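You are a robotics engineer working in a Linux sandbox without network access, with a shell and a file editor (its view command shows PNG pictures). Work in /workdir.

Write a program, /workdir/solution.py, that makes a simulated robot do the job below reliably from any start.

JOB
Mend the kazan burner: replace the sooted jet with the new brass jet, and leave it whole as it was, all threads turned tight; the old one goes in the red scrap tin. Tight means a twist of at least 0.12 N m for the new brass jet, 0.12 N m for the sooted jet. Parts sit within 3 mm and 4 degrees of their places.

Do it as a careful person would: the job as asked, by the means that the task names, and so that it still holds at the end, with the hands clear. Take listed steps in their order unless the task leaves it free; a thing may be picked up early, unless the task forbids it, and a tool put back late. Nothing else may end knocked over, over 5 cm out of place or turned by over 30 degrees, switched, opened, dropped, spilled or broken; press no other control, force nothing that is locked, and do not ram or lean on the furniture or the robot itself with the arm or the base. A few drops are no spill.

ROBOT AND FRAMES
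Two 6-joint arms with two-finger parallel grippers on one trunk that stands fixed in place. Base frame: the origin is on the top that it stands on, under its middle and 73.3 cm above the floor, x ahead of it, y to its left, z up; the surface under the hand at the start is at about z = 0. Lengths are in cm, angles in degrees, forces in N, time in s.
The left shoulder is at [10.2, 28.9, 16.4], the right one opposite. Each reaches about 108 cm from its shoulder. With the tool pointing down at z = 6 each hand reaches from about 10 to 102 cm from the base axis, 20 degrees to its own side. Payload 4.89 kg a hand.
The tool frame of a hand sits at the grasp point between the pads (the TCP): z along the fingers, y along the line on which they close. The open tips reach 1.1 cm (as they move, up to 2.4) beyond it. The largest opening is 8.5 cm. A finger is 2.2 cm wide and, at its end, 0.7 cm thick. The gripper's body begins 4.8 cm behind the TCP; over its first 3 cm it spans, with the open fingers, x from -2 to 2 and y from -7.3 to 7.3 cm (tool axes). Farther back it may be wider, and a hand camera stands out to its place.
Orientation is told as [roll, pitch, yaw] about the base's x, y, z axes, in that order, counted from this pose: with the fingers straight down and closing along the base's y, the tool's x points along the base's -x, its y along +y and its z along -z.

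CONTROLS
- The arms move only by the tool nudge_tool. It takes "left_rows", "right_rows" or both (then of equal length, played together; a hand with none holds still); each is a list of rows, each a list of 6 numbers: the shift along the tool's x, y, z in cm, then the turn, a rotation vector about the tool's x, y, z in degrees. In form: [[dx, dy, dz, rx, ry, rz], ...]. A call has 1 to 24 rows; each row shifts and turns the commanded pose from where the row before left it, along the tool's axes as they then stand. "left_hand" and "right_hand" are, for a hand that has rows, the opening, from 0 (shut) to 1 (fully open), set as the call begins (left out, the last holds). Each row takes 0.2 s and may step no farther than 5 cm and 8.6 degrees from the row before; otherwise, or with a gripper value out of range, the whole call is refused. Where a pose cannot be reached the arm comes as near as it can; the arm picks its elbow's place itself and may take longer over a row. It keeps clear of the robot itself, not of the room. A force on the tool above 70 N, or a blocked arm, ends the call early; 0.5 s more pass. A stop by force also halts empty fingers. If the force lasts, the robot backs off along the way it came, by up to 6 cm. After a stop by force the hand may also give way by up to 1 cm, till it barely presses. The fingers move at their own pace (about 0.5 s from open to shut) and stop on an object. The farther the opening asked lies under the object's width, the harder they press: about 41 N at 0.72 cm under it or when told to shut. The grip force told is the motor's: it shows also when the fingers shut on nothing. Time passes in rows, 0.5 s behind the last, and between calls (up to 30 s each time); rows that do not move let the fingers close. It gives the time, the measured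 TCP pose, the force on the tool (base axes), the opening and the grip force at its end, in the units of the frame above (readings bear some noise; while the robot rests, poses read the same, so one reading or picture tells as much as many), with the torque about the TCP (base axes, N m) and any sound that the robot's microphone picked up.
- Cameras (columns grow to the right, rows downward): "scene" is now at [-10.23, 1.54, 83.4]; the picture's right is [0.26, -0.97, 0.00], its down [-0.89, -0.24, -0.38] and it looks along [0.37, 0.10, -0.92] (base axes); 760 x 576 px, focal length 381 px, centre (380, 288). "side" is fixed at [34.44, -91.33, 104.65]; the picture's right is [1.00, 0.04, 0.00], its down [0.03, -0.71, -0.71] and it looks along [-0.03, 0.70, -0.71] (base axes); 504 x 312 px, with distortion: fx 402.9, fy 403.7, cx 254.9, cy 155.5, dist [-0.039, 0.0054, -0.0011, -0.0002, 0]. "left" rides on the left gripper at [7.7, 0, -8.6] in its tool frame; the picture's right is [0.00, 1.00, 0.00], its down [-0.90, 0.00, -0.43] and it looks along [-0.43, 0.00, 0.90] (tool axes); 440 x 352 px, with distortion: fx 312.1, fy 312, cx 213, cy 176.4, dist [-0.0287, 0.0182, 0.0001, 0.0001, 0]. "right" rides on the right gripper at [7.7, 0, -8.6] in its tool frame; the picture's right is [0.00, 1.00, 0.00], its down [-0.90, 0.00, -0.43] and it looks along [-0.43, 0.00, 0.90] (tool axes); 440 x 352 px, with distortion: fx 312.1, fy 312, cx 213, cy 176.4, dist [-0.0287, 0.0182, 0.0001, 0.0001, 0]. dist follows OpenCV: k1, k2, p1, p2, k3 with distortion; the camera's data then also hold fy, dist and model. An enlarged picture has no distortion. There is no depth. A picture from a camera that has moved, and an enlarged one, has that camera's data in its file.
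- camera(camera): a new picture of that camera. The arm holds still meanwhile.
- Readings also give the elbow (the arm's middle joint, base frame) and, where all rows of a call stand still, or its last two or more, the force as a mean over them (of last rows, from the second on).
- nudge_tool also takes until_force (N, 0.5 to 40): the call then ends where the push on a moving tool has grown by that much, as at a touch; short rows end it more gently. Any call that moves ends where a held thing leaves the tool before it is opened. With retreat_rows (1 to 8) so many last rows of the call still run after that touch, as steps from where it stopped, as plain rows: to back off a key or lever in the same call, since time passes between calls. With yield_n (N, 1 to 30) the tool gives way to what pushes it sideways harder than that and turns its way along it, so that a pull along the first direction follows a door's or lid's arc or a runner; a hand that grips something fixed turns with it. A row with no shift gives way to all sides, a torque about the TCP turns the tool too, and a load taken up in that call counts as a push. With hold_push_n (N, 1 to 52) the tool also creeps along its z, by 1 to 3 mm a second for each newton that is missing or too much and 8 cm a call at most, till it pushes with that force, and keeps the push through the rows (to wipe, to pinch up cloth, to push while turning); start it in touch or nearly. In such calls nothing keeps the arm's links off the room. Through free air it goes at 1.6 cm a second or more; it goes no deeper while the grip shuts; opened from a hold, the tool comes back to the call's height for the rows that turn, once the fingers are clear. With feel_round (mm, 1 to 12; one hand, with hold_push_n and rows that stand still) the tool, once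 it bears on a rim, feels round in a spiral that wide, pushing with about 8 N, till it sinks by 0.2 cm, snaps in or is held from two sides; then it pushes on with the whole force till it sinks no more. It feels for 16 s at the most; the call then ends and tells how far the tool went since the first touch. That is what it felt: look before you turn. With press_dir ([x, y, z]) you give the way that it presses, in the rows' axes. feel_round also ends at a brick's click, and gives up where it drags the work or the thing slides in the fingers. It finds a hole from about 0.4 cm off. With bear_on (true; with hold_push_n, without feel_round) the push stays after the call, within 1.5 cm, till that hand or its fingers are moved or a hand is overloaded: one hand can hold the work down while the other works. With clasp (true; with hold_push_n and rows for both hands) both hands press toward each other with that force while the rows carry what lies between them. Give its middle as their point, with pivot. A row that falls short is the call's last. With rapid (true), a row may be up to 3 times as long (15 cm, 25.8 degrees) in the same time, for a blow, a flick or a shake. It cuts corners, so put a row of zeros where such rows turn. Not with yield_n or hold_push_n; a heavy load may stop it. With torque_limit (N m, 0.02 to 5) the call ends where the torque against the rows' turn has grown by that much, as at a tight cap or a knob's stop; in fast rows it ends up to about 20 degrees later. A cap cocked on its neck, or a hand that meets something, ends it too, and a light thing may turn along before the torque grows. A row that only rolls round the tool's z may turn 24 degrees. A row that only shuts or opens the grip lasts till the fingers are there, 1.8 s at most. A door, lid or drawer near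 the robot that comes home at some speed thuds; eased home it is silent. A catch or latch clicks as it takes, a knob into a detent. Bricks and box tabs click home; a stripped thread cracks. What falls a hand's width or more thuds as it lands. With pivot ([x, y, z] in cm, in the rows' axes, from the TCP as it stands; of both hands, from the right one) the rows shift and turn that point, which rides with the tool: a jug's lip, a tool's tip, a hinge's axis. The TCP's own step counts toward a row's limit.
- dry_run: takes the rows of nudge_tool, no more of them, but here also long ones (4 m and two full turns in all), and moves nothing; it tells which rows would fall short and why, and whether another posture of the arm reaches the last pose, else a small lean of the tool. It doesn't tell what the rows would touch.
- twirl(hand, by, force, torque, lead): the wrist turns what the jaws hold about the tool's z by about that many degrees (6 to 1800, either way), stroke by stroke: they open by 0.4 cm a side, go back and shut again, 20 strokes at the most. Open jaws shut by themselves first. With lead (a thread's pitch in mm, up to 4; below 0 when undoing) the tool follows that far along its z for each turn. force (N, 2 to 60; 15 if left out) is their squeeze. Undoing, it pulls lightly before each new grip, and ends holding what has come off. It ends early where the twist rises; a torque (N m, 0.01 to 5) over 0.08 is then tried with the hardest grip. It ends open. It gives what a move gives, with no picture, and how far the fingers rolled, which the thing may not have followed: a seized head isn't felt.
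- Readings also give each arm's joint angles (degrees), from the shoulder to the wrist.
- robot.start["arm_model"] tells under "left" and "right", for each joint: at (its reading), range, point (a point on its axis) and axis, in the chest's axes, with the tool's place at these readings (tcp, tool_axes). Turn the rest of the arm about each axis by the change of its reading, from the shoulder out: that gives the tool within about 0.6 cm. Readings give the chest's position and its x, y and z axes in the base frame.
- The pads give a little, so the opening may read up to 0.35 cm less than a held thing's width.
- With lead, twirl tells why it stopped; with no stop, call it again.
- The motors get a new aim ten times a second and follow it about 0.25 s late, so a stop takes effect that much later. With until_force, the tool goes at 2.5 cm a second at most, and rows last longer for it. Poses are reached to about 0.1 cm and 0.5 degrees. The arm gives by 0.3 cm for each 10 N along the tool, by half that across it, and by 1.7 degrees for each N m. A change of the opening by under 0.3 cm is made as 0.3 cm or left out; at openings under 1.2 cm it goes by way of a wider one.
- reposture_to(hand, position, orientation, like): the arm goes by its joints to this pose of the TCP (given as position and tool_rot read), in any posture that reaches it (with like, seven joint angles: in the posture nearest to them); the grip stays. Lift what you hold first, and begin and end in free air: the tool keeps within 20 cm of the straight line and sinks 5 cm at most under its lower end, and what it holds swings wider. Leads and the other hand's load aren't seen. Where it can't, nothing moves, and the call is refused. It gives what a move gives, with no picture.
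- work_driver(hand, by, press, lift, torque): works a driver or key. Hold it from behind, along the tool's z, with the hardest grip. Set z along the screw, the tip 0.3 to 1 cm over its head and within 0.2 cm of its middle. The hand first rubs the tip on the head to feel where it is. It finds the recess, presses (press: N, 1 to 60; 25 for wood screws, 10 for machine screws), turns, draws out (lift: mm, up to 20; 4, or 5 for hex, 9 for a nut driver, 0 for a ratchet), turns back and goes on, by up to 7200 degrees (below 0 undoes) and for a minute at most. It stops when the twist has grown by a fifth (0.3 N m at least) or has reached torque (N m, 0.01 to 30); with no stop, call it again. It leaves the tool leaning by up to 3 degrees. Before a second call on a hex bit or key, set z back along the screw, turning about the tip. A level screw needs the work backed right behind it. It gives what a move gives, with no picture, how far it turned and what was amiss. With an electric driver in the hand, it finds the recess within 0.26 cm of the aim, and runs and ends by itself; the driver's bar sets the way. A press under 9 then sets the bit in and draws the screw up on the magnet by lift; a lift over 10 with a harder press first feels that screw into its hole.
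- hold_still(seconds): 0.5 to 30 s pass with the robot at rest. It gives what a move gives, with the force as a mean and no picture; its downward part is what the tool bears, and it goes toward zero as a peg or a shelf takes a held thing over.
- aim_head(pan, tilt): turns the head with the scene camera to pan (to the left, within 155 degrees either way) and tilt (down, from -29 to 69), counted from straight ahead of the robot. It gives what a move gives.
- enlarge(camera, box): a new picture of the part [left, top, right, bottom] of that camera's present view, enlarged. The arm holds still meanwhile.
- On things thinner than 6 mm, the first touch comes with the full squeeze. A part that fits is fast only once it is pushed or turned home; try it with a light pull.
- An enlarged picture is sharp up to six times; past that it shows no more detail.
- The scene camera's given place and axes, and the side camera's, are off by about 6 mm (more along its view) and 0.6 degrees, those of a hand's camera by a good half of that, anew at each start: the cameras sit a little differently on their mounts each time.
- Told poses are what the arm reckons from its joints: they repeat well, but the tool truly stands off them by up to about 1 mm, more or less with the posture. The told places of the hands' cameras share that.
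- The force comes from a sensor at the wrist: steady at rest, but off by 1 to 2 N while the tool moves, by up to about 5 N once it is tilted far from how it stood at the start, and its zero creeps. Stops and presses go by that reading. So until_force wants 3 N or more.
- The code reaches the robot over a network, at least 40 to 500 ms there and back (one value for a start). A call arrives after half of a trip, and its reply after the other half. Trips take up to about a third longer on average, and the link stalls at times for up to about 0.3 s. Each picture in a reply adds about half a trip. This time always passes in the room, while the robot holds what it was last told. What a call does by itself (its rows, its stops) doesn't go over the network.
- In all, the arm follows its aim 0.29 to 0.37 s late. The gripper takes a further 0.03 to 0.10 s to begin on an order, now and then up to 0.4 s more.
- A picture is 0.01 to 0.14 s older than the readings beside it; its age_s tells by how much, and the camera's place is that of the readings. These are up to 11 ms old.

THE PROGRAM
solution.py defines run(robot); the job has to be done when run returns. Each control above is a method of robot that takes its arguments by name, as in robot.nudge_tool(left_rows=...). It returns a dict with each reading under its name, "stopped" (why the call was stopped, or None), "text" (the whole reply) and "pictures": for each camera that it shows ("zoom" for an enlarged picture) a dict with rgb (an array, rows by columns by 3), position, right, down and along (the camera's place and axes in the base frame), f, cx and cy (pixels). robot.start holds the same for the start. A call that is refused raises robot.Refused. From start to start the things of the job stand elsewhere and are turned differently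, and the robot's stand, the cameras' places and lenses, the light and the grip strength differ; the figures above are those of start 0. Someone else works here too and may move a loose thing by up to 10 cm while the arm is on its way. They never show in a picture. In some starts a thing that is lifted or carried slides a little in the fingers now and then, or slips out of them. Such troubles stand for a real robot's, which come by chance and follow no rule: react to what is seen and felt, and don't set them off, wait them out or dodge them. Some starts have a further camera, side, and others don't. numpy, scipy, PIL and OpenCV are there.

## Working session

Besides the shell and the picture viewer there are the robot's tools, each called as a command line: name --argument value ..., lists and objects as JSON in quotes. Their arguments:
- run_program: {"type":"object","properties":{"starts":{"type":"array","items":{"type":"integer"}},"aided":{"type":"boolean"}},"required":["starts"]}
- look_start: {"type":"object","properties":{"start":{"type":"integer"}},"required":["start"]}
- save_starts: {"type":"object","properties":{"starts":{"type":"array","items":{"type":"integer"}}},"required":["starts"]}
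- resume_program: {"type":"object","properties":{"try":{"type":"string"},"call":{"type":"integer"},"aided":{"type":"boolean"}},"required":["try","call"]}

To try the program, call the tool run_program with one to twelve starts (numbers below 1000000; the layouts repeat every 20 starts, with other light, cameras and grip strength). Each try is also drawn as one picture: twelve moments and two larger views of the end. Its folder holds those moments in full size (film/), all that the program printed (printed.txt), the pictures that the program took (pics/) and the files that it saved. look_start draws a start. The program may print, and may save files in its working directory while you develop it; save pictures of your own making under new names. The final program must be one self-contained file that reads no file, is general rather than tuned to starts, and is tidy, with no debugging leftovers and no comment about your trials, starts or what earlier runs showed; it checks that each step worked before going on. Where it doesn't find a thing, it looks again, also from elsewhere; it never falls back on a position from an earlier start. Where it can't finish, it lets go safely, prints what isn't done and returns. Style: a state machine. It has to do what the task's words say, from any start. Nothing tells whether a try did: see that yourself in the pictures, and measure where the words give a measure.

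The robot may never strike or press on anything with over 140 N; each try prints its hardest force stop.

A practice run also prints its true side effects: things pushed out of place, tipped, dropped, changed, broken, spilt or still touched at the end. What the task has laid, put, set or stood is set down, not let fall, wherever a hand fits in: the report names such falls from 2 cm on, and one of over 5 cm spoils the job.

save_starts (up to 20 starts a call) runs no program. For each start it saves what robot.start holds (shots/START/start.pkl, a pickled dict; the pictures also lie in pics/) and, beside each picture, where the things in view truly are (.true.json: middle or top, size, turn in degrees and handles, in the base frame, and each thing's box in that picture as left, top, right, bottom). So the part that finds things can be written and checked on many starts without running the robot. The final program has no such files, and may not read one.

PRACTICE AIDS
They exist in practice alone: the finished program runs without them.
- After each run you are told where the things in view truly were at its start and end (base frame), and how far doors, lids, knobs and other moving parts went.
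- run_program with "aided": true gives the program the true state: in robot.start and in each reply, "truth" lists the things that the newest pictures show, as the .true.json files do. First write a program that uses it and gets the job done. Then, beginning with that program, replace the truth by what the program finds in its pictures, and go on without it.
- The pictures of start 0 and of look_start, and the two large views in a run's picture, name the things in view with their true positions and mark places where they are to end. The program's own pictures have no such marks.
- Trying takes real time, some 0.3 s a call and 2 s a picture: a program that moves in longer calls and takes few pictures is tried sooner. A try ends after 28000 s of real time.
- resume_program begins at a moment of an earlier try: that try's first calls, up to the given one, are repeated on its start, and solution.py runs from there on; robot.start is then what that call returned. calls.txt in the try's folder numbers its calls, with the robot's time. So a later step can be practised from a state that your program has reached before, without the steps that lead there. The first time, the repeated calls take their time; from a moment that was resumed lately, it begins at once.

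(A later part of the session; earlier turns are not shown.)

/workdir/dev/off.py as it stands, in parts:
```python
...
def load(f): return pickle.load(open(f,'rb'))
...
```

```bash
cd /workdir && cat src/s6_eyes.py
```

```text
# ------------------------------------------------------------------------------------- looking

class Scout:
    """Takes the empty hand about and finds things with its camera."""
    FIRST_LOOK = {'left': [(42, 44), (50, 14), (22, 4)], 'right': [(58, -20), (28, -20)]}
    SECOND_LOOK = [(30, -14), (38, 20), (54, 56)]
    LOW, HIGH = (-2, -48, -1), (76, 76, 19)

    def __init__(self, arm, world):
        self.arm, self.world = arm, world
        self.planner, self.camera = Planner(arm, world), HandCamera(arm)

    def travel(self, end, opening=8.5):
        """Takes the empty hand over everything to a pose, and tells whether it got there."""
        for _ in range(2):
            stop = self.arm.follow(self.planner.route(end, opening), 4.0, opening)
            stop = stop or self.arm.follow([end, None], 1.5)
            if stop is None:
                return True
            self.arm.rise(6 if stop == BLOCKED else 2)
        return False

    def look(self, point, radius, distance, slants, yaw=None):
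        """Enlarged views of a point, one for each slant (back, aside) that the hand can take."""
        views, middle = [], bearing(point - self.arm.root)
        for back, aside in slants:
            now = self.arm.attitude(self.arm.tool)[2]
            yaws = sorted(middle + np.arange(-120, 151, 30), key=lambda a: abs(a - now) + abs(a - middle) / 3)
            for further, angle in itertools.product((0, 7, 14), yaws if yaw is None else [yaw]):
                tool = self.camera.aimed(point, distance + further, angle, back, aside)
                gaps = self.planner.gaps(tool, 8.5)
                if gaps is not None and gaps.min() > 3 and self.arm.reaches([tool]):
                    if self.travel(tool):
                        views.append(self.camera.shoot(point, radius))
                    break
        return views

    def overview(self, places=None):
        """Views straight down on these places, from as high as the arm reaches."""
        views = []
        for place in places or self.FIRST_LOOK[self.arm.side]:
            tools = [self.camera.aimed(np.array([*place, height]), 0, 0, 0, 0) for height in (60, 55, 50)]
            for tool in [tool for tool in tools if self.arm.posture(tool)][:1]:
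                if self.travel(tool):
                    views.append(self.camera.shoot())
        return views

    def sightings(self, model, views, low=LOW, high=HIGH, guesses=()):
        """Poses that a thing may have in the pictures, the likeliest first."""
        world, others = self.world, self.world.bodies(model)
        cloud = Cloud(model.colour, views, others, world.free, low, high)
        rests = []
        for tilt in model.rests:
            poses = cloud.poses(model, tilt, model.resting((0, 0), turn(tilt * Y)).p[2], wanted=2)
            if tilt % 180 and poses:
                poses += [poses[0].turned(angle * Z, poses[0].world(model.shape.middle)) for angle in range(40, 360, 40)]
            rests += [fit(model, pose, views, others, 0.7, level=True) for pose in poses]
        starts = [(seen.pose, 0.3) for seen in sorted(rests, key=lambda seen: -seen.merit)[:3]]
        if model is not TIN:
            poses = cloud.poses(model)
            starts += [(pose, 0.7) for pose in poses + [model.overturned(pose) for pose in poses[:2]]]
        found = []
        for pose, reach in [(guess, 0.7) for guess in guesses] + starts:
            seen = fit(model, pose, views, others, reach)
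            oddness = max(0, world.oddness(model, seen.pose) - 0.6 * model.play)
            if oddness < 1 and seen.agreement > 0.2:
                found.append((0.8 * oddness - seen.merit - 0.08 * (pose in guesses), seen))
        return [seen for _, seen in cheapest(found)]

    def examine(self, model, expected):
        """Looks closely where a thing should be. Stores its pose and tells whether it is there."""
        size, pose = model.shape.radius, expected
        for _ in range(3):
            middle = pose.world(model.shape.middle)
            views = self.look(middle, size + 1.8, max(21, 17 + 1.9 * size), [(16, 20), (16, -20)])
            if len(views) < 2:
                views += self.look(middle, size + 1.8, max(26, 22 + 1.9 * size), [(0, 0), (30, 0)])
            found = self.sightings(model, views, middle - size - 3, middle + size + 3, [pose]) if views else []
            if not found:
                return False
            pose, agreement, _ = found[0]
            if length(pose.world(model.shape.middle) - middle) < 1.8:
                break
        if agreement < model.sure:
            return False
        if model.reversible and pose.tilt > 90:
            pose = model.overturned(pose)
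        for rest in self.world.rests(model, pose)[:1]:
            pose = fit(model, rest, views, self.world.bodies(model), 0.25, level=True).pose
        self.world.poses[model] = model.likest(pose, expected)
        return True

    def seek(self, model, place=None):
        """Seeks a lost thing round a place, or over the whole table."""
        if place is None:
            found = self.sightings(model, self.overview() + self.overview(self.SECOND_LOOK))
        else:
            views = self.look(place * [1, 1, 0], 30, 52, [(0, 0), (24, 22), (24, -22)])
            low, high = (*(place[:2] - 28), self.LOW[2]), (*(place[:2] + 28), self.HIGH[2])
            found = self.sightings(model, views, low, high) if views else []
        for _ in range(3):
            if found and self.examine(model, found[0].pose):
                return True
            found = [seen for seen in found if length(seen.pose.p - found[0].pose.p) > 4]
        return False

    def find_ring(self, views):
        """The pose of the support ring on the burner, or None."""
        poses = Cloud('dark', views, [], None, self.LOW, self.HIGH).poses(RING, 0, RING.seat)
        found = [fit(RING, pose.turned(angle * Z, pose.p), views, [], level=True)
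                 for pose in poses for angle in (0, 45)]
        return next((seen.pose for _, seen in cheapest((-s.agreement, s) for s in found if s.agreement > 0.3)), None)

    def calibrate(self, ring):
        """Solves the camera's mount and the burner's pose together, from views all round the support ring."""
        world, top = self.world, ring.world(RING.shape.middle)
        world.base, world.poses[RING] = ring + -RING.seat * Z, ring
        middle = bearing(top - self.arm.root) + 20
        views = self.look(top, 11, 31, [(0, 0), (32, 0)], middle)
        views += self.look(top, 11, 42, [(0, 0)], middle + 100) + self.look(top, 11, 31, [(0, 0)], middle - 100)
        views += self.look(top, 11, 31, [(25, 15)], middle - 60)
        seen = fit(RING, ring, views, [], 1.0, level=True, calibrate=True) if len(views) > 2 else None
        if seen is None or seen.agreement < RING.sure:
            world.base, world.poses, self.camera.eye.error = None, {}, np.zeros(6)
            return False
        foot = seen.pose + -RING.seat * Z
        world.base = max((foot.turned(angle * Z, foot.p) for angle in range(0, 360, 90)),
                         key=lambda base: sum(view.read(view.share['brass'], base.world(PIPE_NUT)) for view in views))
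        world.poses = {model: world.seat(model) for model in (OLD_JET, *STACK)}
        return True

    def true_up(self, stud):
        """Shifts all that is seen, so that the stud shows where the fingers have felt it."""
        world = self.world
        shift = (stud - world.base.p) * [1, 1, 0]
        if length(shift) < 0.5:
            self.camera.eye.shift += shift
            world.base += shift
            world.poses = {model: pose + shift for model, pose in world.poses.items()}
```

```bash
cd /workdir && cat src/s7_job.py
```

```text
# ------------------------------------------------------------------------------------- the job

THREAD_PITCH = 1.25
TIGHT = 0.25
PROOF = 0.17


class GiveUp(Exception):
    """The job cannot be carried on."""


class Job:
    """The state machine. Each state is a method that returns the next state, or None at the end."""
    MOST_STEPS, MOST_TRIES = 600, 8

    def __init__(self, robot):
        self.robot = robot
        self.world, self.views = World(), []
        self.scout, self.helper = (Scout(Arm(robot, side), self.world) for side in ('left', 'right'))
        self.arm, self.planner = self.scout.arm, self.scout.planner
        self.thing = self.goal = self.way = self.grip = None
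        self.doubted, self.fresh, self.last_seen, self.tries = [], set(), {}, Counter()
        self.jet_tight = False

    def run(self):
        state = self.make_room
        try:
            for _ in range(self.MOST_STEPS):
                state = state()
                if state is None:
                    return
            raise GiveUp('too many steps')
        except (GiveUp, self.robot.Refused) as reason:
            self.give_up(reason)

    # ---- helpers

    def count_try(self, what):
        self.tries[self.thing, what] += 1
        if self.tries[self.thing, what] > self.MOST_TRIES:
            raise GiveUp(f'{self.thing.name}: no success with "{what}"')
        return self.tries[self.thing, what]

    def doubt(self, *models):
        self.doubted += [model for model in dict.fromkeys(models) if model not in self.doubted]

    def errand(self):
        """The next thing to handle and what to do with it, or None when all is done."""
        world = self.world
        if not self.jet_tight:
            if not (world.on_stud(NEW_JET) or world.standing(NEW_JET)):
                return NEW_JET, TABLE
            for part in reversed(STACK):
                if not world.standing(part):
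                    return part, TABLE
            if world.on_stud(OLD_JET):
                return OLD_JET, LOOSEN
        if not world.in_tin(OLD_JET):
            return OLD_JET, IN_TIN
        if not self.jet_tight:
            return NEW_JET, TIGHTEN if world.on_stud(NEW_JET) else SEAT
        for level, part in enumerate(STACK):
            if not world.seated(part):
                for upper in reversed(STACK[level + 1:]):
                    if not world.standing(upper):
                        return upper, TABLE
                return part, SEAT if world.poses[part].tilt < 15 else TABLE
        return None

    def take_hold(self, grip, pick):
        """Comes down onto a thing, feeling for it, and tells whether the fingers got round it."""
        self.fresh.clear()
        back = pick + -self.planner.STANDOFF * pick.axis
        if not self.scout.travel(back + 2 * Z, grip.opening):
            return False
        stop = self.arm.follow([back], 0.5, until_force=6) or self.arm.follow([pick], 0.5, until_force=4)
        if stop is None or (stop == TOUCHED and length(self.arm.tool.p - pick.p) < 0.35):
            return True
        self.arm.follow([back, back + 3 * Z], 1.0)
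        return False

    def let_go(self, opening):
        self.grip = None
        self.arm.set_fingers(opening)
        self.arm.follow([self.arm.tool + -self.planner.STANDOFF * self.arm.tool.axis], 1.0)

    def hold_on_stud(self, rise):
        """Brings the open fingers round the jet on the stud, in line with its thread."""
        upright = self.world.seat(self.thing) + rise * Z
        for _, grip in self.planner.picks(self.thing, upright, [grip for grip in JET_GRIPS if not grip.lean])[:1]:
            if self.take_hold(grip, upright @ grip.tool):
                return grip
        self.doubt(self.thing)
        return None

    def holding(self):
        return abs(self.arm.opening - self.grip.width) < 0.6

    # ---- states that find things

    def make_room(self):
        """The right arm looks over its half of the table, and then swings out of the way."""
        right = self.helper.arm
        self.arm.rise(0, 40, 8.5)
        right.rise(0, 44, 8.5)
        self.views = self.helper.overview()
        self.helper.travel(Pose(right.root * [1, 1, 0] + 36 * heading(-100) + 46 * Z, turn(-100 * Z) @ DOWN))
        return self.survey

    def survey(self):
        """Finds the burner from above, then the tin and the new jet, and maps the free table."""
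        scout, world, views = self.scout, self.world, self.views
        for places in (None, scout.SECOND_LOOK):
            views += scout.overview(places)
            ring = scout.find_ring(views)
            if ring and scout.calibrate(ring):
                break
        else:
            raise GiveUp('the burner was not found')
        for model in (TIN, NEW_JET):
            self.last_seen[model] = world.base.p
            for seen in scout.sightings(model, views)[:1]:
                world.poses[model] = seen.pose
            world.free = FreeSpace(views, world.bodies())
        self.doubt(TIN, NEW_JET)
        return self.choose

    def locate(self):
        """Looks at the thing where it was last known to be."""
        thing = self.thing
        if thing in self.world.poses:
            if self.scout.examine(thing, self.world.poses[thing]):
                return self.found
            self.last_seen[thing] = self.world.poses.pop(thing).p
        return self.search

    def search(self):
        """Seeks a lost thing round where it was, and then over the whole table."""
        nearby = self.count_try('search') % 2
        return self.found if self.scout.seek(self.thing, self.last_seen[self.thing] if nearby else None) else self.search

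    def found(self):
        self.fresh.add(self.thing)
        self.doubted.remove(self.thing)
        self.tries[self.thing, 'search'] = 0
        return self.choose

    # ---- states that decide

    def choose(self):
        """Looks at whatever is in doubt, and then takes up the next errand."""
        if self.doubted:
            self.thing = self.doubted[0]
            return self.locate
        errand = self.errand()
        if errand is None:
            self.doubt(*[model for model in (RING, CAP, TIN, OLD_JET) if model not in self.fresh])
            return self.choose if self.doubted else self.finish
        self.thing, self.goal = errand
        for upper in self.world.lying_on(self.thing)[:1]:
            self.thing, self.goal = upper, TABLE
        needed = [TIN, self.thing] if self.thing is OLD_JET else [self.thing]
        self.doubt(*[model for model in needed if model not in self.fresh])
        if self.doubted:
            return self.choose
        self.count_try(self.goal)
        return {LOOSEN: self.loosen, TIGHTEN: self.tighten}.get(self.goal, self.plan)

    def plan(self):
        """Picks a place for the errand, and a grip unless the thing is held already."""
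        for way in self.planner.ways(self.thing, self.goal, self.grip)[:12]:
            if self.arm.reaches([way.pick + 12 * Z, way.pick, way.place + 12 * Z, way.place]):
                self.way = way
                return self.carry if self.grip else self.grasp
        if self.goal != TABLE:
            self.goal = TABLE
            return self.plan
        if self.grip:
            raise GiveUp(f'no place for the {self.thing.name}')
        return self.drag

    # ---- states that move things

    def grasp(self):
        grip = self.way.grip
        if self.take_hold(grip, self.way.pick):
            if abs(self.arm.set_fingers(0) - grip.width) < 0.35:
                self.grip = grip
                rise = (self.arm.tool.p - self.way.pick.p)[2]
                self.way = self.way._replace(place=self.way.place + rise * Z)
                return self.carry
            self.let_go(grip.opening)
        self.planner.failed[grip.tool] += 1
        self.doubt(self.thing)
        return self.choose

    def drag(self):
        """No grip fits round the thing: the fingertips draw it a little toward open space."""
        self.count_try('drag')
        self.fresh.clear()
        tool, shift = self.planner.drag(self.thing) or (None, None)
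        if tool and self.scout.travel(tool + 4 * Z, 0):
            if self.arm.follow([tool + -0.6 * Z], 0.3, until_force=4) == TOUCHED:
                self.arm.follow([self.arm.tool + shift], 0.2, hold_push_n=4)
            self.arm.rise(5)
        self.doubt(self.thing, *self.world.near(self.world.poses[self.thing].p, 3))
        return self.choose

    def carry(self):
        """Takes the thing, low and over nothing, to just above its place."""
        route = self.planner.route(self.way.place, self.grip.width, (self.thing, self.grip), 1.3, 1.7)
        stop = self.arm.follow(route, 1.8) or self.arm.settle(route[-1])
        if stop == LOST or not self.holding():
            return self.dropped
        return self.divert if stop else self.set_down

    def set_down(self):
        """Lowers the thing until its place bears it, and feels for its seat where it meets a rim."""
        way, threaded = self.way, self.goal == SEAT and self.thing is NEW_JET
        stop = self.arm.follow([way.place + -0.8 * Z], 0.22, until_force=8 if self.thing in STACK else 4)
        sank = False
        if stop == TOUCHED and self.goal == SEAT and (threaded or self.arm.tool.p[2] > way.place.p[2] + 0.55):
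            sank = self.arm.feel_round()
        if stop == LOST or not self.holding():
            return self.dropped
        early = self.arm.tool.p[2] - way.place.p[2]
        if threaded:
            return self.start_thread if sank and early < 1.1 else self.divert
        if early > 1.0 and self.count_try('place') % 2:
            return self.divert
        self.let_go(way.grip.opening)
        self.world.poses[self.thing] = way.target
        if self.goal != TABLE or stop != TOUCHED or abs(early) > 0.3:
            self.doubt(self.thing)
        return self.choose

    def divert(self):
        """Something is in the way of the held thing: it goes elsewhere on the table for now."""
        self.count_try('divert')
        place = self.way.target.p * [1, 1, 0]
        self.planner.blocked.append((place, 3.0))
        self.doubt(self.thing, *self.world.near(place, 15))
        self.arm.rise(2)
        self.goal = TABLE
        return self.plan

    def dropped(self):
        """The thing has left the fingers: it, and whatever it may have hit, must be found anew."""
        place, opening = (self.arm.tool @ self.grip.tool.inverse()).p, self.grip.opening
        self.grip = None
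        self.arm.rise(10, opening=opening)
        self.world.poses.pop(self.thing)
        self.last_seen[self.thing] = place
        self.tries[self.thing, self.goal] -= 1
        self.count_try('hold')
        self.doubt(self.thing, *self.world.near(place, 14))
        return self.choose

    # ---- states that turn the jets

    def loosen(self):
        """Unscrews the old jet until a light pull lifts it, and keeps hold of it."""
        grip = self.hold_on_stud(0)
        if grip is None:
            return self.choose
        for attempt, torque in enumerate((0.6, 0.3, 0.3, 0.6)):
            self.arm.twirl(by=-1800, lead=-THREAD_PITCH, force=30, torque=torque)
            if attempt == 0:
                self.scout.true_up(self.arm.tool.p)
            self.arm.set_fingers(0)
            if self.arm.follow([self.arm.tool + Z], 0.25, until_force=12) in (None, LOST):
                self.grip, self.goal = grip, IN_TIN
                return self.plan if self.holding() else self.dropped
        self.let_go(grip.opening)
        self.doubt(OLD_JET)
        return self.choose

    def start_thread(self):
        """Turns the new jet under a light push until it has taken the thread."""
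        self.arm.play([[0.0, 0.0, 0.0, 0.0, 0.0, 12.0]] * 5, hold_push_n=5, torque_limit=0.3)
        self.arm.twirl(by=500, lead=THREAD_PITCH, force=20, torque=TIGHT)
        self.let_go(self.way.grip.opening)
        self.world.poses[NEW_JET] = self.way.target + 0.2 * Z
        self.doubt(NEW_JET)
        return self.choose

    def tighten(self):
        """Screws the new jet home, and proves it by a twist with a hard grip."""
        grip = self.hold_on_stud(0.3)
        if grip is None:
            return self.choose
        if 'rose' in self.arm.twirl(by=1500, lead=THREAD_PITCH, force=20, torque=TIGHT):
            self.arm.set_fingers(0)
            self.jet_tight = self.arm.play([[0.0, 0.0, 0.0, 0.0, 0.0, 0.4]] * 15, torque_limit=PROOF) == TWISTED
        self.let_go(grip.opening)
        self.world.poses[NEW_JET] = self.world.seat(NEW_JET)
        self.doubt(NEW_JET)
        return self.choose

    # ---- last states

    def finish(self):
        self.arm.rise(0, 38)
        print('The burner is whole again with the new jet tight, and the old jet is in the tin.')

    def give_up(self, reason):
        """Sets down what is held, clears the hand and tells what is left undone."""
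        world = self.world
        if self.grip:
            self.arm.follow([self.arm.tool + -self.arm.tool.p[2] * Z], 0.5, until_force=8)
            self.let_go(self.grip.opening)
            world.poses.pop(self.thing, None)
        self.arm.rise(0, 38)
        undone = [] if self.jet_tight else ['the new jet is not tight on the burner']
        if not world.in_tin(OLD_JET):
            undone.append('the old jet is not in the tin')
        undone += [f'the {part.name} is not in its place' for part in STACK
                   if world.base and not (part in world.poses and world.seated(part))]
        print(f'Stopped ({reason}). Not done: {"; ".join(undone) or "the last check"}.')


def run(robot):
    Job(robot).run()
```

```bash
cd /workdir && cat dev/hook.py dev/sum.sh dev/off.py dev/mkresume.py dev/sub.py dev/t1.py dev/t2.py dev/t3.py dev/t4.py; nproc; free -g
```

```text
# ---- development hook (not part of the final program)
import pickle, time, traceback
_LOG = open('log.txt', 'w')
_N = [0]
_J = [None]
_TN = {'support ring': 'kazan support ring', 'flame ring': 'brass flame ring', 'scrap tin': 'red scrap tin'}
_TRUTH = {}
def _log(*a): print(*a, file=_LOG, flush=True)
def _v(v): return '(' + ' '.join('%.2f' % x for x in v) + ')'
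def _sp(p): return '%s t%.1f y%.0f' % (_v(p.p), p.tilt, p.yaw)
def _st(p): return '%s l%.1f s%.0f' % (_v(p.p), 180 - p.tilt, _J[0].arm.attitude(p)[2])
def _wrap(cls, name, fn):
    old = getattr(cls, name)
    def new(self, *a, **k): return fn(old, self, *a, **k)
    new.__name__ = name
    setattr(cls, name, new)
def _state(old, job):
    t = time.process_time(); r = old(job)
    _log('%5.0f %-11s %-14s %-9s cpu%.1f' % (job.arm.reading['time_s'], old.__name__, job.thing.name if job.thing else '', job.goal or '', time.process_time() - t),
         ('lean %d pick %s place %s' % (job.way.grip.lean, _st(job.way.pick), _sp(job.way.target)) if old.__name__ == 'plan' and job.way else ''),
         ('w %.2f z %.2f' % (job.arm.opening, job.arm.tool.p[2]) if old.__name__ in ('grasp', 'carry') else ''))
    return r
for _n in STATES if 'STATES' in globals() else [n for n, f in vars(Job).items() if callable(f) and f.__code__.co_argcount == 1 and n not in ('run', 'choose', 'found', 'errand', 'hold_on_stud', 'doubt', 'holding')]:
    _wrap(Job, _n, _state)
def _play(old, arm, rows, *a, **k):
    r = old(arm, rows, *a, **k)
    if r or 'feel_round' in k: _log('        stop', r, _st(arm.tool), 'w', arm.opening, 'F', arm.read('ft_force'), 'Tz', arm.read('torque')[2], arm.reading['stopped'][:60] if r in (BLOCKED, TWISTED) else '')
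    if arm.reading.get('sound'): _log('        sound', arm.reading['sound'])
    return r
_wrap(Arm, 'play', _play)
def _follow(old, arm, poses, *a, **k):
    r = old(arm, poses, *a, **k)
    if r == SHORT: _log('        short', _st(arm.tool), 'want', _st([p for p in poses if p is not None][-1]), arm.read('joint angles'))
    return r
_wrap(Arm, 'follow', _follow)
def _twirl(old, arm, **k):
    r = old(arm, **k); _log('        twirl', k, '->', r[:50], arm.reading.get('fingers rolled'), _st(arm.tool), arm.opening); return r
_wrap(Arm, 'twirl', _twirl)
def _reaches(old, arm, poses):
    r = old(arm, poses)
    if not r: _log('        unreachable', _st(poses[-1]))
    return r
_wrap(Arm, 'reaches', _reaches)
def _shoot(old, cam, *a):
    rob = cam.arm.robot; got = []
    class P:
        def enlarge(s, **k): got.append(rob.enlarge(**k)); return got[0]
    cam.arm.robot = P()
    try: v = old(cam, *a)
    finally: cam.arm.robot = rob
    for t in got[0].get('truth', []): _TRUTH[t['name']] = t
    w = _J[0].world
    v.n = _N[0]; _N[0] += 1
    pickle.dump(dict(got[0]['pictures']['zoom'], tcp=(cam.arm.tool.p, cam.arm.tool.R), w=round(cam.arm.opening, 1), truth=got[0].get('truth'),
                     error=cam.eye.error, shift=cam.eye.shift.copy(), table=cam.eye.table, thing=_J[0].thing and _J[0].thing.name, base=w.base and (w.base.p, w.base.R),
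                     poses={m.name: (p.p, p.R) for m, p in w.poses.items()}), open('v%03d.pkl' % v.n, 'wb'))
    return v
_wrap(HandCamera, 'shoot', _shoot)
_FITS = []
def _sightings(old, scout, *a, **k):
    _FITS[:] = old(scout, *a, **k); return list(_FITS)
_wrap(Scout, 'sightings', _sightings)
def _examine(old, scout, model, *a, **k):
    n = _N[0]; _FITS.clear(); r = old(scout, model, *a, **k)
    t = _TRUTH.get(_TN.get(model.name, model.name)); b = _FITS[0] if _FITS else None
    err = _v(scout.world.body(model).middle - t['centre']) if r and t else ''
    rival = next((s for s in _FITS if s.pose.axis @ b.pose.axis < .9), None)
    _log('        seen v%d-%d' % (n, _N[0] - 1), model.name, r, b and '%s ag %.2f su %.2f' % (_sp(b.pose), b.agreement, b.support), 'err', err, t and 'true t%s' % t['tilt'],
         rival and 'rival t%.0f su %.2f' % (rival.pose.tilt, rival.support) or '')
    return r
_wrap(Scout, 'examine', _examine)
def _cal(old, scout, *a):
    r = old(scout, *a); e = scout.camera.eye.error
    _log('        base', r and _sp(scout.world.base), 'eye', _v(e[:3]), _v(np.degrees(e[3:]))); return r
_wrap(Scout, 'calibrate', _cal)
def run(robot):
    job = _J[0] = Job(robot)
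    try: job.run()
    except Exception: _log(traceback.format_exc()); print(traceback.format_exc()[-600:])
    if job.world.free: pickle.dump(vars(job.world.free), open('free.pkl', 'wb'))
#!/bin/bash
# short digest of the logs of a run: only what is not routine
for d in $(ls -d /workdir/runs/$1_start* | sort -t t -k4 -n); do echo "== $(basename $d) $(tail -1 $d/log.txt | cut -c1-40) plans $(grep -c ' plan ' $d/log.txt)"; grep -n -E "DROP|lost|blocked|short|False|divert|search|drag|Traceback|Error|sound|give_up" $d/log.txt | sed 's/  */ /g' | cut -c1-${2:-130}; done
import sys,pickle,glob,time
sys.path.insert(0,'/workdir/dev')
for f in sorted(glob.glob('/workdir/src/s*.py')): exec(compile(open(f).read(),f,'exec'))
import rect as RC
def load(f): return pickle.load(open(f,'rb'))
def mkview(f,eye,w=8.5):
    p=load(f) if isinstance(f,str) else f
    if 'dist' in p and p['dist'] is not None and np.any(p['dist']):
        K=np.array([[p['f'],0,p['cx']],[0,p.get('fy',p['f']),p['cy']],[0,0,1]]); p=dict(p,rgb=cv2.undistort(p['rgb'],K,np.array(p['dist'])))
    v=View(p,eye,Body(hand_shape(p.get('w',w)),Pose(*p['tcp']))); v.rgb=p['rgb']; return v
def draw(v,items,g=.6,s=1,others=()):
    im=cv2.resize((255*(v.rgb[...,::-1]/255.)**g).astype('u1'),None,fx=s,fy=s,interpolation=cv2.INTER_CUBIC)
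    for shape,pose in items:
        pts,_,_,c=v.visible_edges(Body(shape,pose),list(others))
        for (a,b),k in zip(v.project(pose.world(pts))[0],c):
            cv2.circle(im,(int(((a+.5)*s-.5)*16),int(((b+.5)*s-.5)*16)),14,(0,255,0) if k else (255,0,255),-1,cv2.LINE_AA,4)
    return im
def grid(ims,cols,mw=1800):
    ims=[i if i.ndim==3 else np.dstack([np.uint8(np.clip(i,0,1)*255)]*3) for i in ims]
    RC.stack([ims[k:k+cols] for k in range(0,len(ims),cols)]); o=cv2.imread('/workdir/tmp/a.png')
    if o.shape[1]>mw: cv2.imwrite('/workdir/tmp/a.png',cv2.resize(o,None,fx=mw/o.shape[1],fy=mw/o.shape[1],interpolation=cv2.INTER_AREA))
def sp(s):
    p=s.pose if hasattr(s,'pose') else s
    return '%s tilt %.1f yaw %.1f'%(np.round(p.p,2),p.tilt,p.yaw)+(' ag %.2f su %.2f'%s[1:3] if hasattr(s,'pose') else '')
def views(run,ns):
    eye=Eye(); out=[]
    for n in ns:
        p=load('/workdir/runs/%s/v%03d.pkl'%(run,n)); eye.table=p['table']; eye.error=p['error']; eye.shift=p.get('shift',np.zeros(3))
        v=mkview(p,eye); v.d=p; out.append(v)
    return out
TN={'support ring': 'kazan support ring', 'flame ring': 'brass flame ring', 'scrap tin': 'red scrap tin'}
MODELS={m.name:m for m in (RING,CAP,FLAME_RING,HEAD,NEW_JET,OLD_JET,TIN)}
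def truth(v,m): return next((t for t in v.d['truth'] or [] if t['name']==TN.get(m.name,m.name)),None)
def world_of(v):
    w=World(); w.base=v.d['base'] and Pose(*v.d['base']); w.poses={MODELS[k]:Pose(*p) for k,p in v.d['poses'].items()}; return w
"""mkresume.py RUN VIEW 'python statements on job' : solution.py that takes up the job from the state saved with that view"""
import sys,pickle,zlib,base64,subprocess,numpy as np
run,n,code=sys.argv[1],int(sys.argv[2]),sys.argv[3]
d=pickle.load(open('/workdir/runs/%s/v%03d.pkl'%(run,n),'rb')); d={k:d[k] for k in('error','shift','table','base','poses')}
f=pickle.load(open('/workdir/runs/%s/free.pkl'%run,'rb')); d['free']={k:(np.minimum(v,20).astype('f2') if v.ndim>1 else v) for k,v in f.items()}
subprocess.run(['/workdir/build.sh','hook']+sys.argv[4:])
open('/workdir/solution.py','a').write('''
_STATE = %r
def _start(job):
    import zlib, base64
    d = pickle.loads(zlib.decompress(base64.b64decode(_STATE))); w = job.world; eye = job.scout.camera.eye
    eye.error, eye.shift, eye.table = d['error'], d['shift'], d['table']
    M = {m.name: m for m in (*STACK, NEW_JET, OLD_JET, TIN)}
    w.base = Pose(*d['base']); w.poses = {M[k]: Pose(*p) for k, p in d['poses'].items()}
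    w.free = FreeSpace.__new__(FreeSpace); vars(w.free).update({k: v.astype(float) for k, v in d['free'].items()})
    for m in M.values(): job.last_seen[m] = w.base.p
    job.arm.rise(8)
    %s
    return job.choose
Job.make_room = _start
_run = run
def run(robot):
    robot.start['pictures'] = {s: robot.camera(camera=s)['pictures'][s] for s in ('left', 'right')}
    _run(robot)
'''%(base64.b64encode(zlib.compress(pickle.dumps(d))).decode(),code))
def sub(f,a,b,n=1):
    f='/workdir/src/'+[x for x in __import__('os').listdir('/workdir/src') if x.startswith('s%d'%f)][0] if isinstance(f,int) else f
    s=open(f).read(); assert s.count(a)>=1,(f,a); assert n==0 or s.count(a)==1,('many',f,a); open(f,'w').write(s.replace(a,b))
def between(f,a,b,new):
    f='/workdir/src/'+[x for x in __import__('os').listdir('/workdir/src') if x.startswith('s%d'%f)][0] if isinstance(f,int) else f
    s=open(f).read(); assert s.count(a)==1,(f,a,s.count(a)); i=s.index(a); j=s.index(b,i+1) if b else len(s); open(f,'w').write(s[:i]+new+s[j:])
exec(open('dev/off.py').read())
import sys
run=sys.argv[1]; n=int(sys.argv[2])
vs=views(run,range(4))
fs=FreeSpace.__new__(FreeSpace); vars(fs).update(load('runs/%s/free.pkl'%run))
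v=views(run,[n-1,n])
im=np.dstack([np.clip(fs.floor/10+.5,0,1)*255,(fs.space[:,:,3]>0)*255,(fs.space[:,:,15]>0)*255]).astype('u1')[::-1,::-1]
im=cv2.resize(im,None,fx=4,fy=4,interpolation=cv2.INTER_NEAREST)
grid([draw(x,[]) for x in vs]+[draw(x,[]) for x in v]+[im],4)
exec(open('dev/off.py').read())
run=sys.argv[1]; ns=[int(a) for a in sys.argv[2:]]
vs=views(run,ns)
grid([draw(x,[]) for x in vs],4)
for t in vs[-1].d['truth'] or []: print({k:v for k,v in t.items() if k!='box'})
exec(open('dev/off.py').read())
run=sys.argv[1]; m=MODELS[sys.argv[2]]; ns=[int(a) for a in sys.argv[3:]]
vs=views(run,ns); w=world_of(vs[-1]); 
fs=FreeSpace.__new__(FreeSpace); vars(fs).update(load('runs/%s/free.pkl'%run)); w.free=fs
t=truth(vs[-1],m); print(t); c=np.array(t['centre'])
sc=Scout.__new__(Scout); sc.world=w
size=m.shape.radius
found=sc.sightings(m,vs,c-size-3,c+size+3)
for s in found: print(sp(s),'odd %.2f'%w.oddness(m,s.pose),np.round(s.pose.world(m.shape.middle)-c,2))
grid([draw(x,[(m.shape,s.pose)],others=w.bodies(m)) for s in found[:2] for x in vs]+[x.share[m.colour] for x in vs],4)
oth=w.bodies(m)
for a in range(0,360,45):
    t0=time.time(); s=fit(m,m.resting(c+[.3,.3,0],turn(a*Z)@turn(90*Y)),vs,oth,0.7,level=True); s2=fit(m,s.pose,vs,oth,0.25); print(a,sp(s),round(bearing(s.pose.axis)),'|',sp(s2),round(time.time()-t0,2))
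exec(open('dev/off.py').read())
class Rb: pass
run=sys.argv[1]; n=int(sys.argv[2]); m=MODELS[sys.argv[3]]; goal=sys.argv[4] if len(sys.argv)>4 else TABLE
rb=Rb(); rb.start=load('shots/0/start.pkl')
v=views(run,[n-1,n]); w=world_of(v[-1]); fs=FreeSpace.__new__(FreeSpace); vars(fs).update(load('runs/%s/free.pkl'%run)); w.free=fs
sc=Scout(Arm(rb,'left'),w); c=np.array(truth(v[-1],m)['centre']); s=m.shape.radius
t=time.time(); f=sc.sightings(m,v,c-s-3,c+s+3); print('fit %.1f'%(time.time()-t),sp(f[0]))
w.poses[m]=(w.rests(m,f[0].pose) or [f[0].pose])[0]
for k in range(2):
    t=time.time(); ways=sc.planner.ways(m,goal); print('plan %.1f'%(time.time()-t),len(ways))
    for y in ways[:3]: print('  cost %.1f lean %d w %.1f/%.1f pick %s %s -> %s'%(y.cost,y.grip.lean,y.grip.opening,y.grip.width,y.pick.p.round(1),sc.arm.attitude(y.pick).round(),sp(y.target)))
    if not ways or ways[0].target.tilt<5: break
    w.poses[m]=ways[0].target
2
               total        used        free      shared  buff/cache   available
Mem:               3           0           3           0           0           3
Swap:              0           0           0
```

```bash
cd /workdir && head -c 3000 runs/037_start6/log.txt; echo; head -30 runs/037_start6/calls.txt | cut -c1-250; python3 - <<'E'
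import pickle
s=pickle.load(open('/workdir/shots/6/start.pkl','rb'))
print(s['arm_model'])
E
```

```text
        stop blocked (59.00 -19.40 44.41) l23.8 s0 w 8.52 F [ 1.1  1.4 -0.7] Tz 0.06 stopped in row 7 (right hand): the arm was blocked (hand on 
        short (59.00 -19.50 49.67) l23.7 s0 want (61.23 -20.04 43.96) l25.5 s0 [ 8.1 42.8  0.   1.2 20.5 86.7  7.3]
        short (58.92 -19.50 49.81) l23.5 s0 want (59.00 -19.50 51.67) l23.7 s0 [ 8.1 42.6  0.   1.2 20.5 86.7  7.2]
    1 make_room                            cpu0.1  
        base (32.11 10.03 0.00) t0.0 y-90 eye (0.02 -0.14 0.19) (0.05 0.07 -0.01)
   64 survey                               cpu7.1  
        seen v9-10 scrap tin True (16.14 -13.95 0.06) t3.2 y-16 ag 0.66 su 0.66 err (0.12 -0.03 -0.05) true t0 
   78 locate      scrap tin                cpu0.9  
        seen v11-12 new brass jet True (31.48 -9.58 1.29) t90.8 y134 ag 0.94 su 0.81 err (0.13 -0.00 -0.01) true t90 rival t17 su 0.65
   88 locate      new brass jet            cpu2.2  
   88 plan        new brass jet  the table cpu2.7 lean 110 pick (31.23 -9.30 2.91) l20.0 s-45 place (57.30 27.25 1.19) t90.0 y-180 
  104 grasp       new brass jet  the table cpu0.1  w 2.40 z 2.94
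  118 carry       new brass jet  the table cpu0.4  w 2.40 z 4.26
        stop touched (56.97 27.46 2.96) l20.0 s-30 w 2.4 F [0.8 0.7 1. ] Tz 0.05 
  123 set_down    new brass jet  the table cpu0.0  
        seen v13-14 new brass jet True (57.48 27.50 1.19) t90.5 y179 ag 0.90 su 0.63 err (0.19 0.08 -0.01) true t90 rival t6 su 0.60
  135 locate      new brass jet  the table cpu2.2  
  135 plan        new brass jet  the table cpu0.4 lean 45 pick (55.19 28.89 2.66) l45.0 s-31 place (56.00 28.00 0.00) t0.0 y149 
  148 grasp       new brass jet  the table cpu0.1  w 2.32 z 2.76
  153 carry       new brass jet  the table cpu0.2  w 2.32 z 3.92
        stop touched (56.69 26.69 2.63) l45.1 s-62 w 2.32 F [-0.2  0.7  0.7] Tz -0.03 
  158 set_down    new brass jet  the table cpu0.0  
        seen v15-16 support ring True (32.11 10.03 11.78) t0.2 y-90 ag 0.85 su 0.74 err (0.11 0.04 -0.00) true t0 rival t180 su 0.57
  171 locate      support ring   the table cpu2.0  
  171 plan        support ring   the table cpu0.3 lean 0 pick (32.07 3.69 14.66) l0.0 s-0 place (32.00 62.00 0.00) t0.0 y-90 
  184 grasp       support ring   the table cpu0.1  w 5.40 z 14.80
        stop lost (42.08 24.03 12.76) l0.4 s-0 w 0.0 F [0.2 0.3 0.2] Tz 0.01 
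  189 carry       support ring   the table cpu0.6  w 0.00 z 12.76
  191 dropped     support ring   the table cpu0.0  
  191 locate      support ring   the table cpu0.0  
        seen v20-21 support ring True (42.14 26.78 0.37) t2.6 y-179 ag 0.65 su 0.52 err (0.15 0.05 -0.03) true t3 rival t176 su 0.29
  215 search      support ring   the table cpu4.1  
        seen v22-23 new brass jet True (56.07 28.08 0.03) t0.5 y149 ag 0.92 su 0.66 err (0.16 0.07 0.00) true t0 rival t30 su 0.56
  225 locate      new brass jet  the table cpu2.3  
  225 plan        support ring   the table cpu0.2 lean 0 pick (42.09 33.25 2.94) l2.6 s1 place (60.00 44.00 0.00)
1 0.9 s nudge_tool
2 2.7 s nudge_tool
3 5.7 s nudge_tool
4 7.1 s nudge_tool
5 8.2 s nudge_tool
6 9.1 s nudge_tool
7 12.3 s nudge_tool
8 13.5 s nudge_tool
9 13.5 s enlarge
10 19.2 s nudge_tool
11 21.0 s nudge_tool
12 22.1 s nudge_tool
13 24.8 s nudge_tool
14 26.0 s nudge_tool
15 26.1 s enlarge
16 29.7 s nudge_tool
17 30.8 s nudge_tool
18 31.0 s enlarge
19 34.4 s nudge_tool
20 35.6 s nudge_tool
21 35.7 s enlarge
22 37.6 s dry_run
23 40.1 s nudge_tool
24 41.3 s nudge_tool
25 41.4 s enlarge
26 41.5 s dry_run
27 43.9 s nudge_tool
28 45.0 s nudge_tool
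29 45.1 s enlarge
30 45.2 s dry_run
{'left': {'at': [1.7, -7.51, 0.0, 91.16, 83.69, 90.03, 1.7], 'range': [[-170.0, 170.0], [-95.0, 112.0], [0.0, 0.0], [2.0, 164.0], [-66.0, 273.0], [-170.0, 170.0], [-175.0, 175.0]], 'point': [[6.0, 42.0, 0.0], [5.59, 28.21, 0.0], [5.59, 28.21, 0.0], [0.43, 41.47, 42.14], [39.37, 40.31, 46.47], [38.99, 27.62, 46.48], [48.99, 27.33, 36.48]], 'axis': [[0.0, 0.0, -1.0], [0.0296, 0.9996, 0.0], [0.0, 0.0, 0.0], [0.0296, 0.9996, 0.0], [-0.0296, -0.9996, 0.0], [0.9996, -0.0296, 0.0007], [-0.0007, -0.0006, 1.0]], 'slides': [False, False, False, False, False, False, False], 'tcp': [49.0, 27.33, 22.28], 'tool_axes': [[-1.0, -0.0001, -0.0007], [-0.0001, 1.0, 0.0006], [0.0007, 0.0006, -1.0]]}, 'right': {'at': [17.46, 8.19, 0.0, 79.61, 87.86, 90.01, 17.5], 'range': [[-170.0, 170.0], [-95.0, 112.0], [0.0, 0.0], [2.0, 164.0], [-66.0, 273.0], [-170.0, 170.0], [-175.0, 175.0]], 'point': [[6.0, -42.0, 0.0], [1.86, -28.84, 0.0], [1.86, -28.84, 0.0], [11.56, -39.52, 42.07], [48.93, -27.76, 43.58], [45.12, -15.65, 43.58], [54.67, -12.64, 33.59]], 'axis': [[0.0, 0.0, 1.0], [-0.3001, 0.9539, 0.0], [0.0, 0.0, 0.0], [-0.3001, 0.9539, 0.0], [0.3001, -0.9539, 0.0], [-0.9539, -0.3001, -0.0011], [0.0011, 0.0002, -1.0]], 'slides': [False, False, False, False, False, False, False], 'tcp': [54.68, -12.64, 19.38], 'tool_axes': [[-1.0, 0.0006, -0.0011], [0.0006, 1.0, 0.0002], [0.0011, 0.0002, -1.0]]}}
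```

```bash
cd /workdir && cat > dev/sum.sh <<'E'
#!/bin/bash
# short digest of the logs of a run: only what is not routine
for d in $(ls -d /workdir/runs/$1_start* | sort -t t -k4 -n); do echo "== $(basename $d) $(tail -1 $d/log.txt | cut -c1-40) plans $(grep -c ' plan ' $d/log.txt)"; grep -n -E "DROP|lost|blocked|short|False|divert|search|drag|Traceback|Error|sound|give_up|escape" $d/log.txt | sed 's/  */ /g' | awk '{k=$2 $3; if (k!=p) print; p=k}' | head -${3:-14} | cut -c1-${2:-110}; done
E
ls runs/037_start6 | head -20; ls runs/037_start6/film; for s in 6 7 10 11 12 14 15 16; do head -2 runs/037_start$s/log.txt | cut -c1-170; done
```

```text
calls.txt
film
film.png
free.pkl
log.txt
pics
printed.txt
solution.py
v000.pkl
v001.pkl
v002.pkl
v003.pkl
v004.pkl
v005.pkl
v006.pkl
v007.pkl
v008.pkl
v009.pkl
v010.pkl
v011.pkl
00_0s.png
01_38s.png
02_63s.png
03_104s.png
04_146s.png
05_184s.png
06_253s.png
07_319s.png
08_497s.png
09_740s.png
10_821s.png
11_954s.png
        stop blocked (59.00 -19.40 44.41) l23.8 s0 w 8.52 F [ 1.1  1.4 -0.7] Tz 0.06 stopped in row 7 (right hand): the arm was blocked (hand on 
        short (59.00 -19.50 49.67) l23.7 s0 want (61.23 -20.04 43.96) l25.5 s0 [ 8.1 42.8  0.   1.2 20.5 86.7  7.3]
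        stop blocked (60.30 -19.43 44.21) l23.5 s0 w 8.53 F [-1.5 -0.8 -0.3] Tz -0.06 stopped in row 9 (right hand): the force on the tool passed 
        stop blocked (60.36 -19.40 44.29) l23.3 s0 w 8.53 F [-0.1 -0.9 -0.2] Tz -0.07 stopped in row 2 (right hand): the arm was blocked; the comm
        stop blocked (60.61 -19.73 44.22) l22.8 s0 w 8.51 F [-0.7 -1.5  0.2] Tz -0.09 stopped in row 7 (right hand): the force on the tool passed 
        stop blocked (60.56 -19.65 44.44) l22.8 s0 w 8.51 F [ 0.1 -1.2  0.4] Tz -0.08 stopped in row 2 (right hand): the arm was blocked; the comm
        stop blocked (59.28 -19.20 44.26) l23.0 s0 w 8.52 F [ 0.9  0.4 -0.9] Tz 0.02 stopped in row 7 (right hand): the arm was blocked; the comm
        short (59.30 -19.30 49.58) l23.0 s0 want (61.16 -20.02 43.98) l25.5 s-0 [ 8.3 42.7  0.   1.5 21.5 86.8  7.6]
        stop blocked (60.43 -19.84 44.39) l23.2 s0 w 8.53 F [ 0.4 -0.2 -0.3] Tz -0.01 stopped in row 7 (right hand): the arm was blocked (hand on 
        short (60.38 -19.81 48.62) l23.2 s0 want (60.43 -19.84 50.39) l23.2 s0 [ 7.7 42.7  0.   3.6 23.2 87.   6.9]
        stop blocked (60.59 -19.35 44.31) l22.8 s0 w 8.52 F [ 0.  -0.6 -0.1] Tz -0.02 stopped in row 7 (right hand): the force on the tool passed 
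        stop blocked (59.25 -19.32 44.62) l23.2 s0 w 8.52 F [ 0.4 -0.9  0.6] Tz -0.04 stopped in row 2 (right hand): the arm was blocked; the comm
        stop blocked (60.44 -19.16 44.39) l23.3 s0 w 8.51 F [-1.8 -0.1  0. ] Tz -0.01 stopped in row 7 (right hand): the arm was blocked (hand on 
        stop blocked (60.46 -19.13 44.44) l23.2 s0 w 8.51 F [-0.2  0.5  0.1] Tz 0.02 stopped in row 2 (right hand): the arm was blocked; the comm
        stop blocked (60.65 -19.37 44.33) l22.7 s-0 w 8.52 F [ 0.3  0.5 -0.9] Tz 0.01 stopped in row 7 (right hand): the force on the tool passed 
        short (60.61 -19.27 48.49) l22.6 s-0 want (60.65 -19.37 50.33) l22.7 s-0 [ 8.3 43.8  0.   1.5 22.9 87.1  7.7]
```

```bash
cd /workdir && ls shots/6 shots/6/pics; python3 - <<'E'
import cv2,glob,numpy as np
ims=[]
for s in (6,7,10,11,12,14,15,16,13):
    f=glob.glob(f'/workdir/shots/{s}/pics/*side.png')
    if f: ims.append(cv2.resize(cv2.imread(f[0]),(504,312)))
print(len(ims))
while len(ims)%3: ims.append(ims[0]*0)
cv2.imwrite('/workdir/tmp/a.png',np.vstack([np.hstack(ims[k:k+3]) for k in range(0,len(ims),3)]))
E
```

```text
shots/6:
pics
start.pkl

shots/6/pics:
000_left.json
000_left.png
000_left.true.json
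000_right.json
000_right.png
000_right.true.json
000_scene.json
000_scene.png
000_scene.true.json
000_side.json
000_side.png
000_side.true.json
9
```

View /workdir/tmp/a.png

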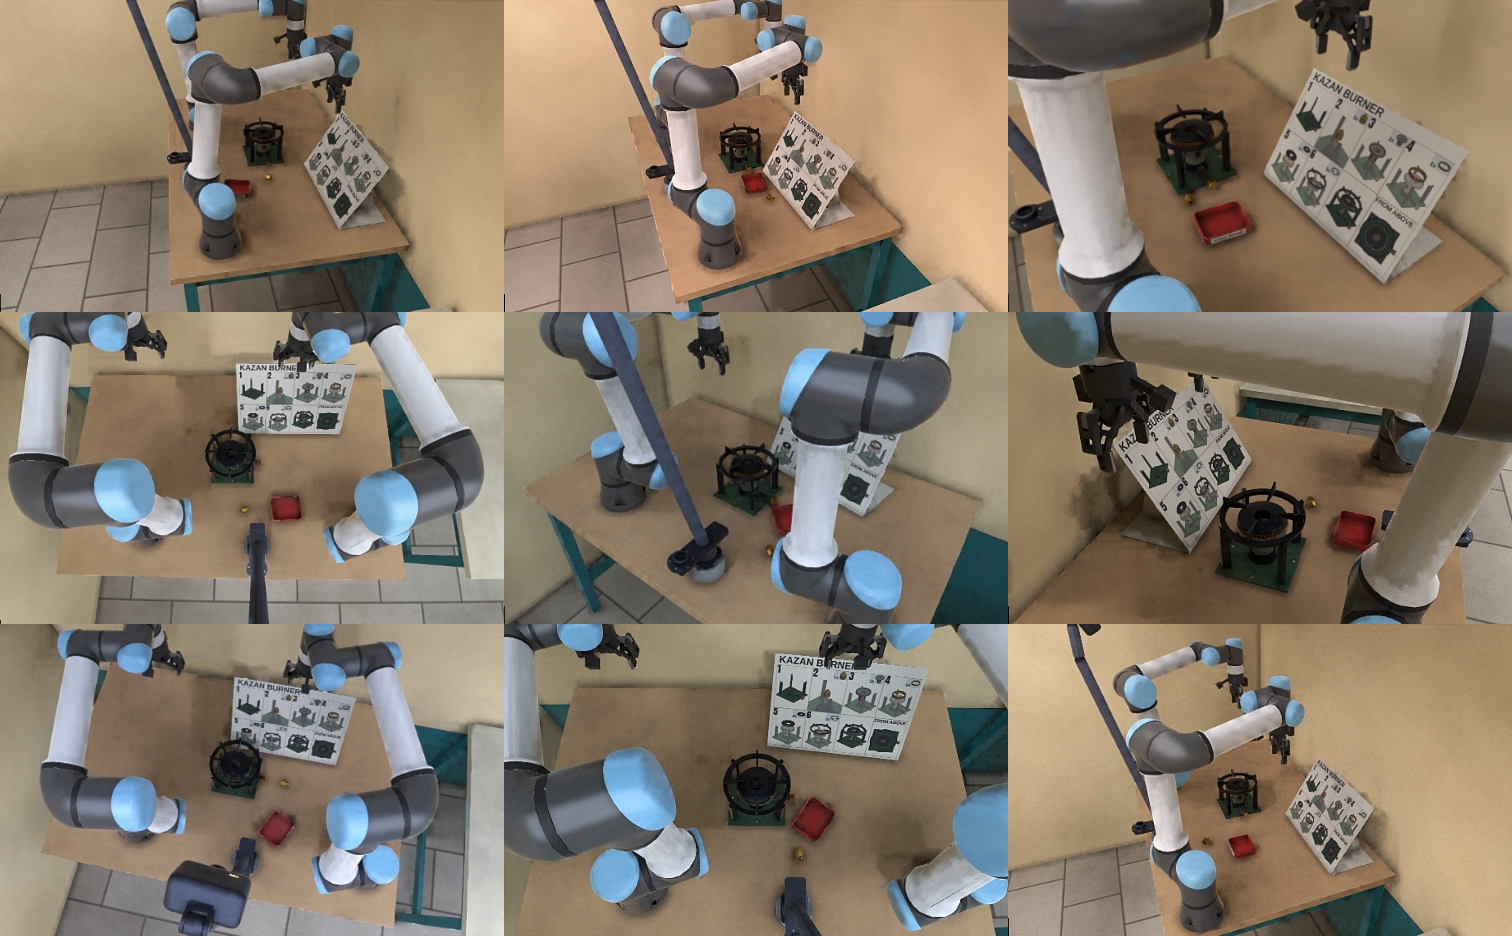

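```bash
cd /workdir && for s in 14 16 17; do echo == $s; n=$(grep -n "short" runs/037_start$s/log.txt | awk -F: '$1>5{print $1; exit}'); sed -n "$((n-6)),$((n+6))p" runs/037_start$s/log.txt | sed 's/  */ /g' | cut -c1-170; done
```

```text
== 14
 153 locate new brass jet the table cpu2.1 
 153 plan new brass jet the table cpu0.5 lean 45 pick (30.86 -17.08 2.66) l45.0 s0 place (34.00 -16.00 0.00) t0.0 y120 
 165 grasp new brass jet the table cpu0.1 w 2.32 z 2.70
 176 carry new brass jet the table cpu0.2 w 2.32 z 4.00
 stop touched (33.24 -17.27 2.83) l45.1 s-120 w 2.32 F [-0.3 -0.8 1.3] Tz -0.06 
 181 set_down new brass jet the table cpu0.0 
 short (31.98 -19.39 12.80) l44.6 s-120 want (25.32 15.69 35.79) l21.0 s-104 [ 67.1 46.3 0. 59.4 74.7 123.9 -43.2]
 short (31.98 -19.40 12.78) l44.7 s-120 want (31.98 -19.39 14.80) l44.6 s-120 [ 67.2 46.3 0. 59.3 74.6 123.9 -43.1]
 short (31.99 -19.41 12.90) l44.7 s-120 want (25.32 15.69 35.79) l21.0 s-104 [ 67.2 46.3 0. 59.3 74.5 123.9 -43.1]
 short (32.00 -19.41 12.89) l44.7 s-120 want (31.99 -19.41 14.90) l44.7 s-120 [ 67.2 46.3 0. 59.3 74.5 123.9 -43.1]
 short (32.00 -19.41 12.89) l44.7 s-120 want (40.46 9.90 35.84) l20.9 s-118 [ 67.2 46.3 0. 59.3 74.5 123.9 -43.1]
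 short (32.00 -19.41 12.89) l44.7 s-120 want (32.00 -19.41 14.89) l44.7 s-120 [ 67.1 46.3 0. 59.3 74.5 123.9 -43.1]
 short (32.00 -19.41 12.89) l44.7 s-120 want (40.46 9.90 35.84) l20.9 s-118 [ 67.2 46.3 0. 59.3 74.5 123.9 -43.1]
== 16
 768 search sooted jet the table cpu8.2 
 unreachable (54.89 0.79 41.00) l25.6 s-98
 unreachable (53.35 1.38 41.00) l25.6 s-128
 unreachable (52.30 2.67 41.00) l25.6 s-158
 unreachable (57.11 6.56 41.00) l25.6 s52
 unreachable (55.56 7.15 41.00) l25.6 s82
 short (9.50 -26.69 24.89) l6.2 s-75 want (53.92 6.89 41.00) l25.6 s112 [ 75.5 22.7 0. 78.6 107.4 89. 0.4]
 short (9.50 -26.69 24.89) l6.2 s-75 want (9.50 -26.69 26.89) l6.2 s-75 [ 75.5 22.7 0. 78.6 107.4 89. 0.4]
 short (9.51 -26.69 24.89) l6.2 s-75 want (53.92 6.89 41.00) l25.6 s112 [ 75.5 22.7 0. 78.6 107.4 89. 0.4]
 short (9.51 -26.69 24.89) l6.2 s-75 want (9.51 -26.69 26.89) l6.2 s-75 [ 75.5 22.7 0. 78.6 107.4 89. 0.4]
 unreachable (36.33 9.79 36.07) l20.1 s-58
 unreachable (35.95 -0.43 36.07) l20.1 s-28
 unreachable (41.78 18.46 36.07) l20.1 s-88
== 17
 seen v53-58 sooted jet False (43.28 8.59 3.37) t13.5 y169 ag 0.34 su 0.16 err true t0 
 586 locate sooted jet the table cpu4.9 
 seen v62-61 sooted jet False None err true t0 
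 seen v62-65 sooted jet False None err true t0 
 628 search sooted jet the table cpu5.3 
 unreachable (6.56 -27.40 21.35) l4.6 s-90
 short (16.47 -22.09 29.76) l4.6 s-82 want (6.54 -23.90 27.41) l4.6 s-90 [ 67.5 17.7 0. 77.4 98. 86.4 -14.4]
 short (16.47 -22.06 30.19) l4.6 s-82 want (16.47 -22.09 31.76) l4.6 s-82 [ 67.4 17.7 0. 76.9 97.4 86.4 -14.4]
 short (16.48 -22.07 30.18) l4.6 s-82 want (6.54 -23.90 27.41) l4.6 s-90 [ 67.4 17.7 0. 76.9 97.4 86.4 -14.4]
 short (16.48 -22.07 30.18) l4.6 s-82 want (16.48 -22.07 32.18) l4.6 s-82 [ 67.4 17.7 0. 76.9 97.4 86.4 -14.4]
 seen v72-71 sooted jet False None err true t0 
 679 search sooted jet the table cpu4.0 
 short (16.48 -22.07 30.18) l4.6 s-82 want (38.19 11.93 41.01) l25.4 s-71 [ 67.4 17.7 0. 76.9 97.4 86.4 -14.4]
```

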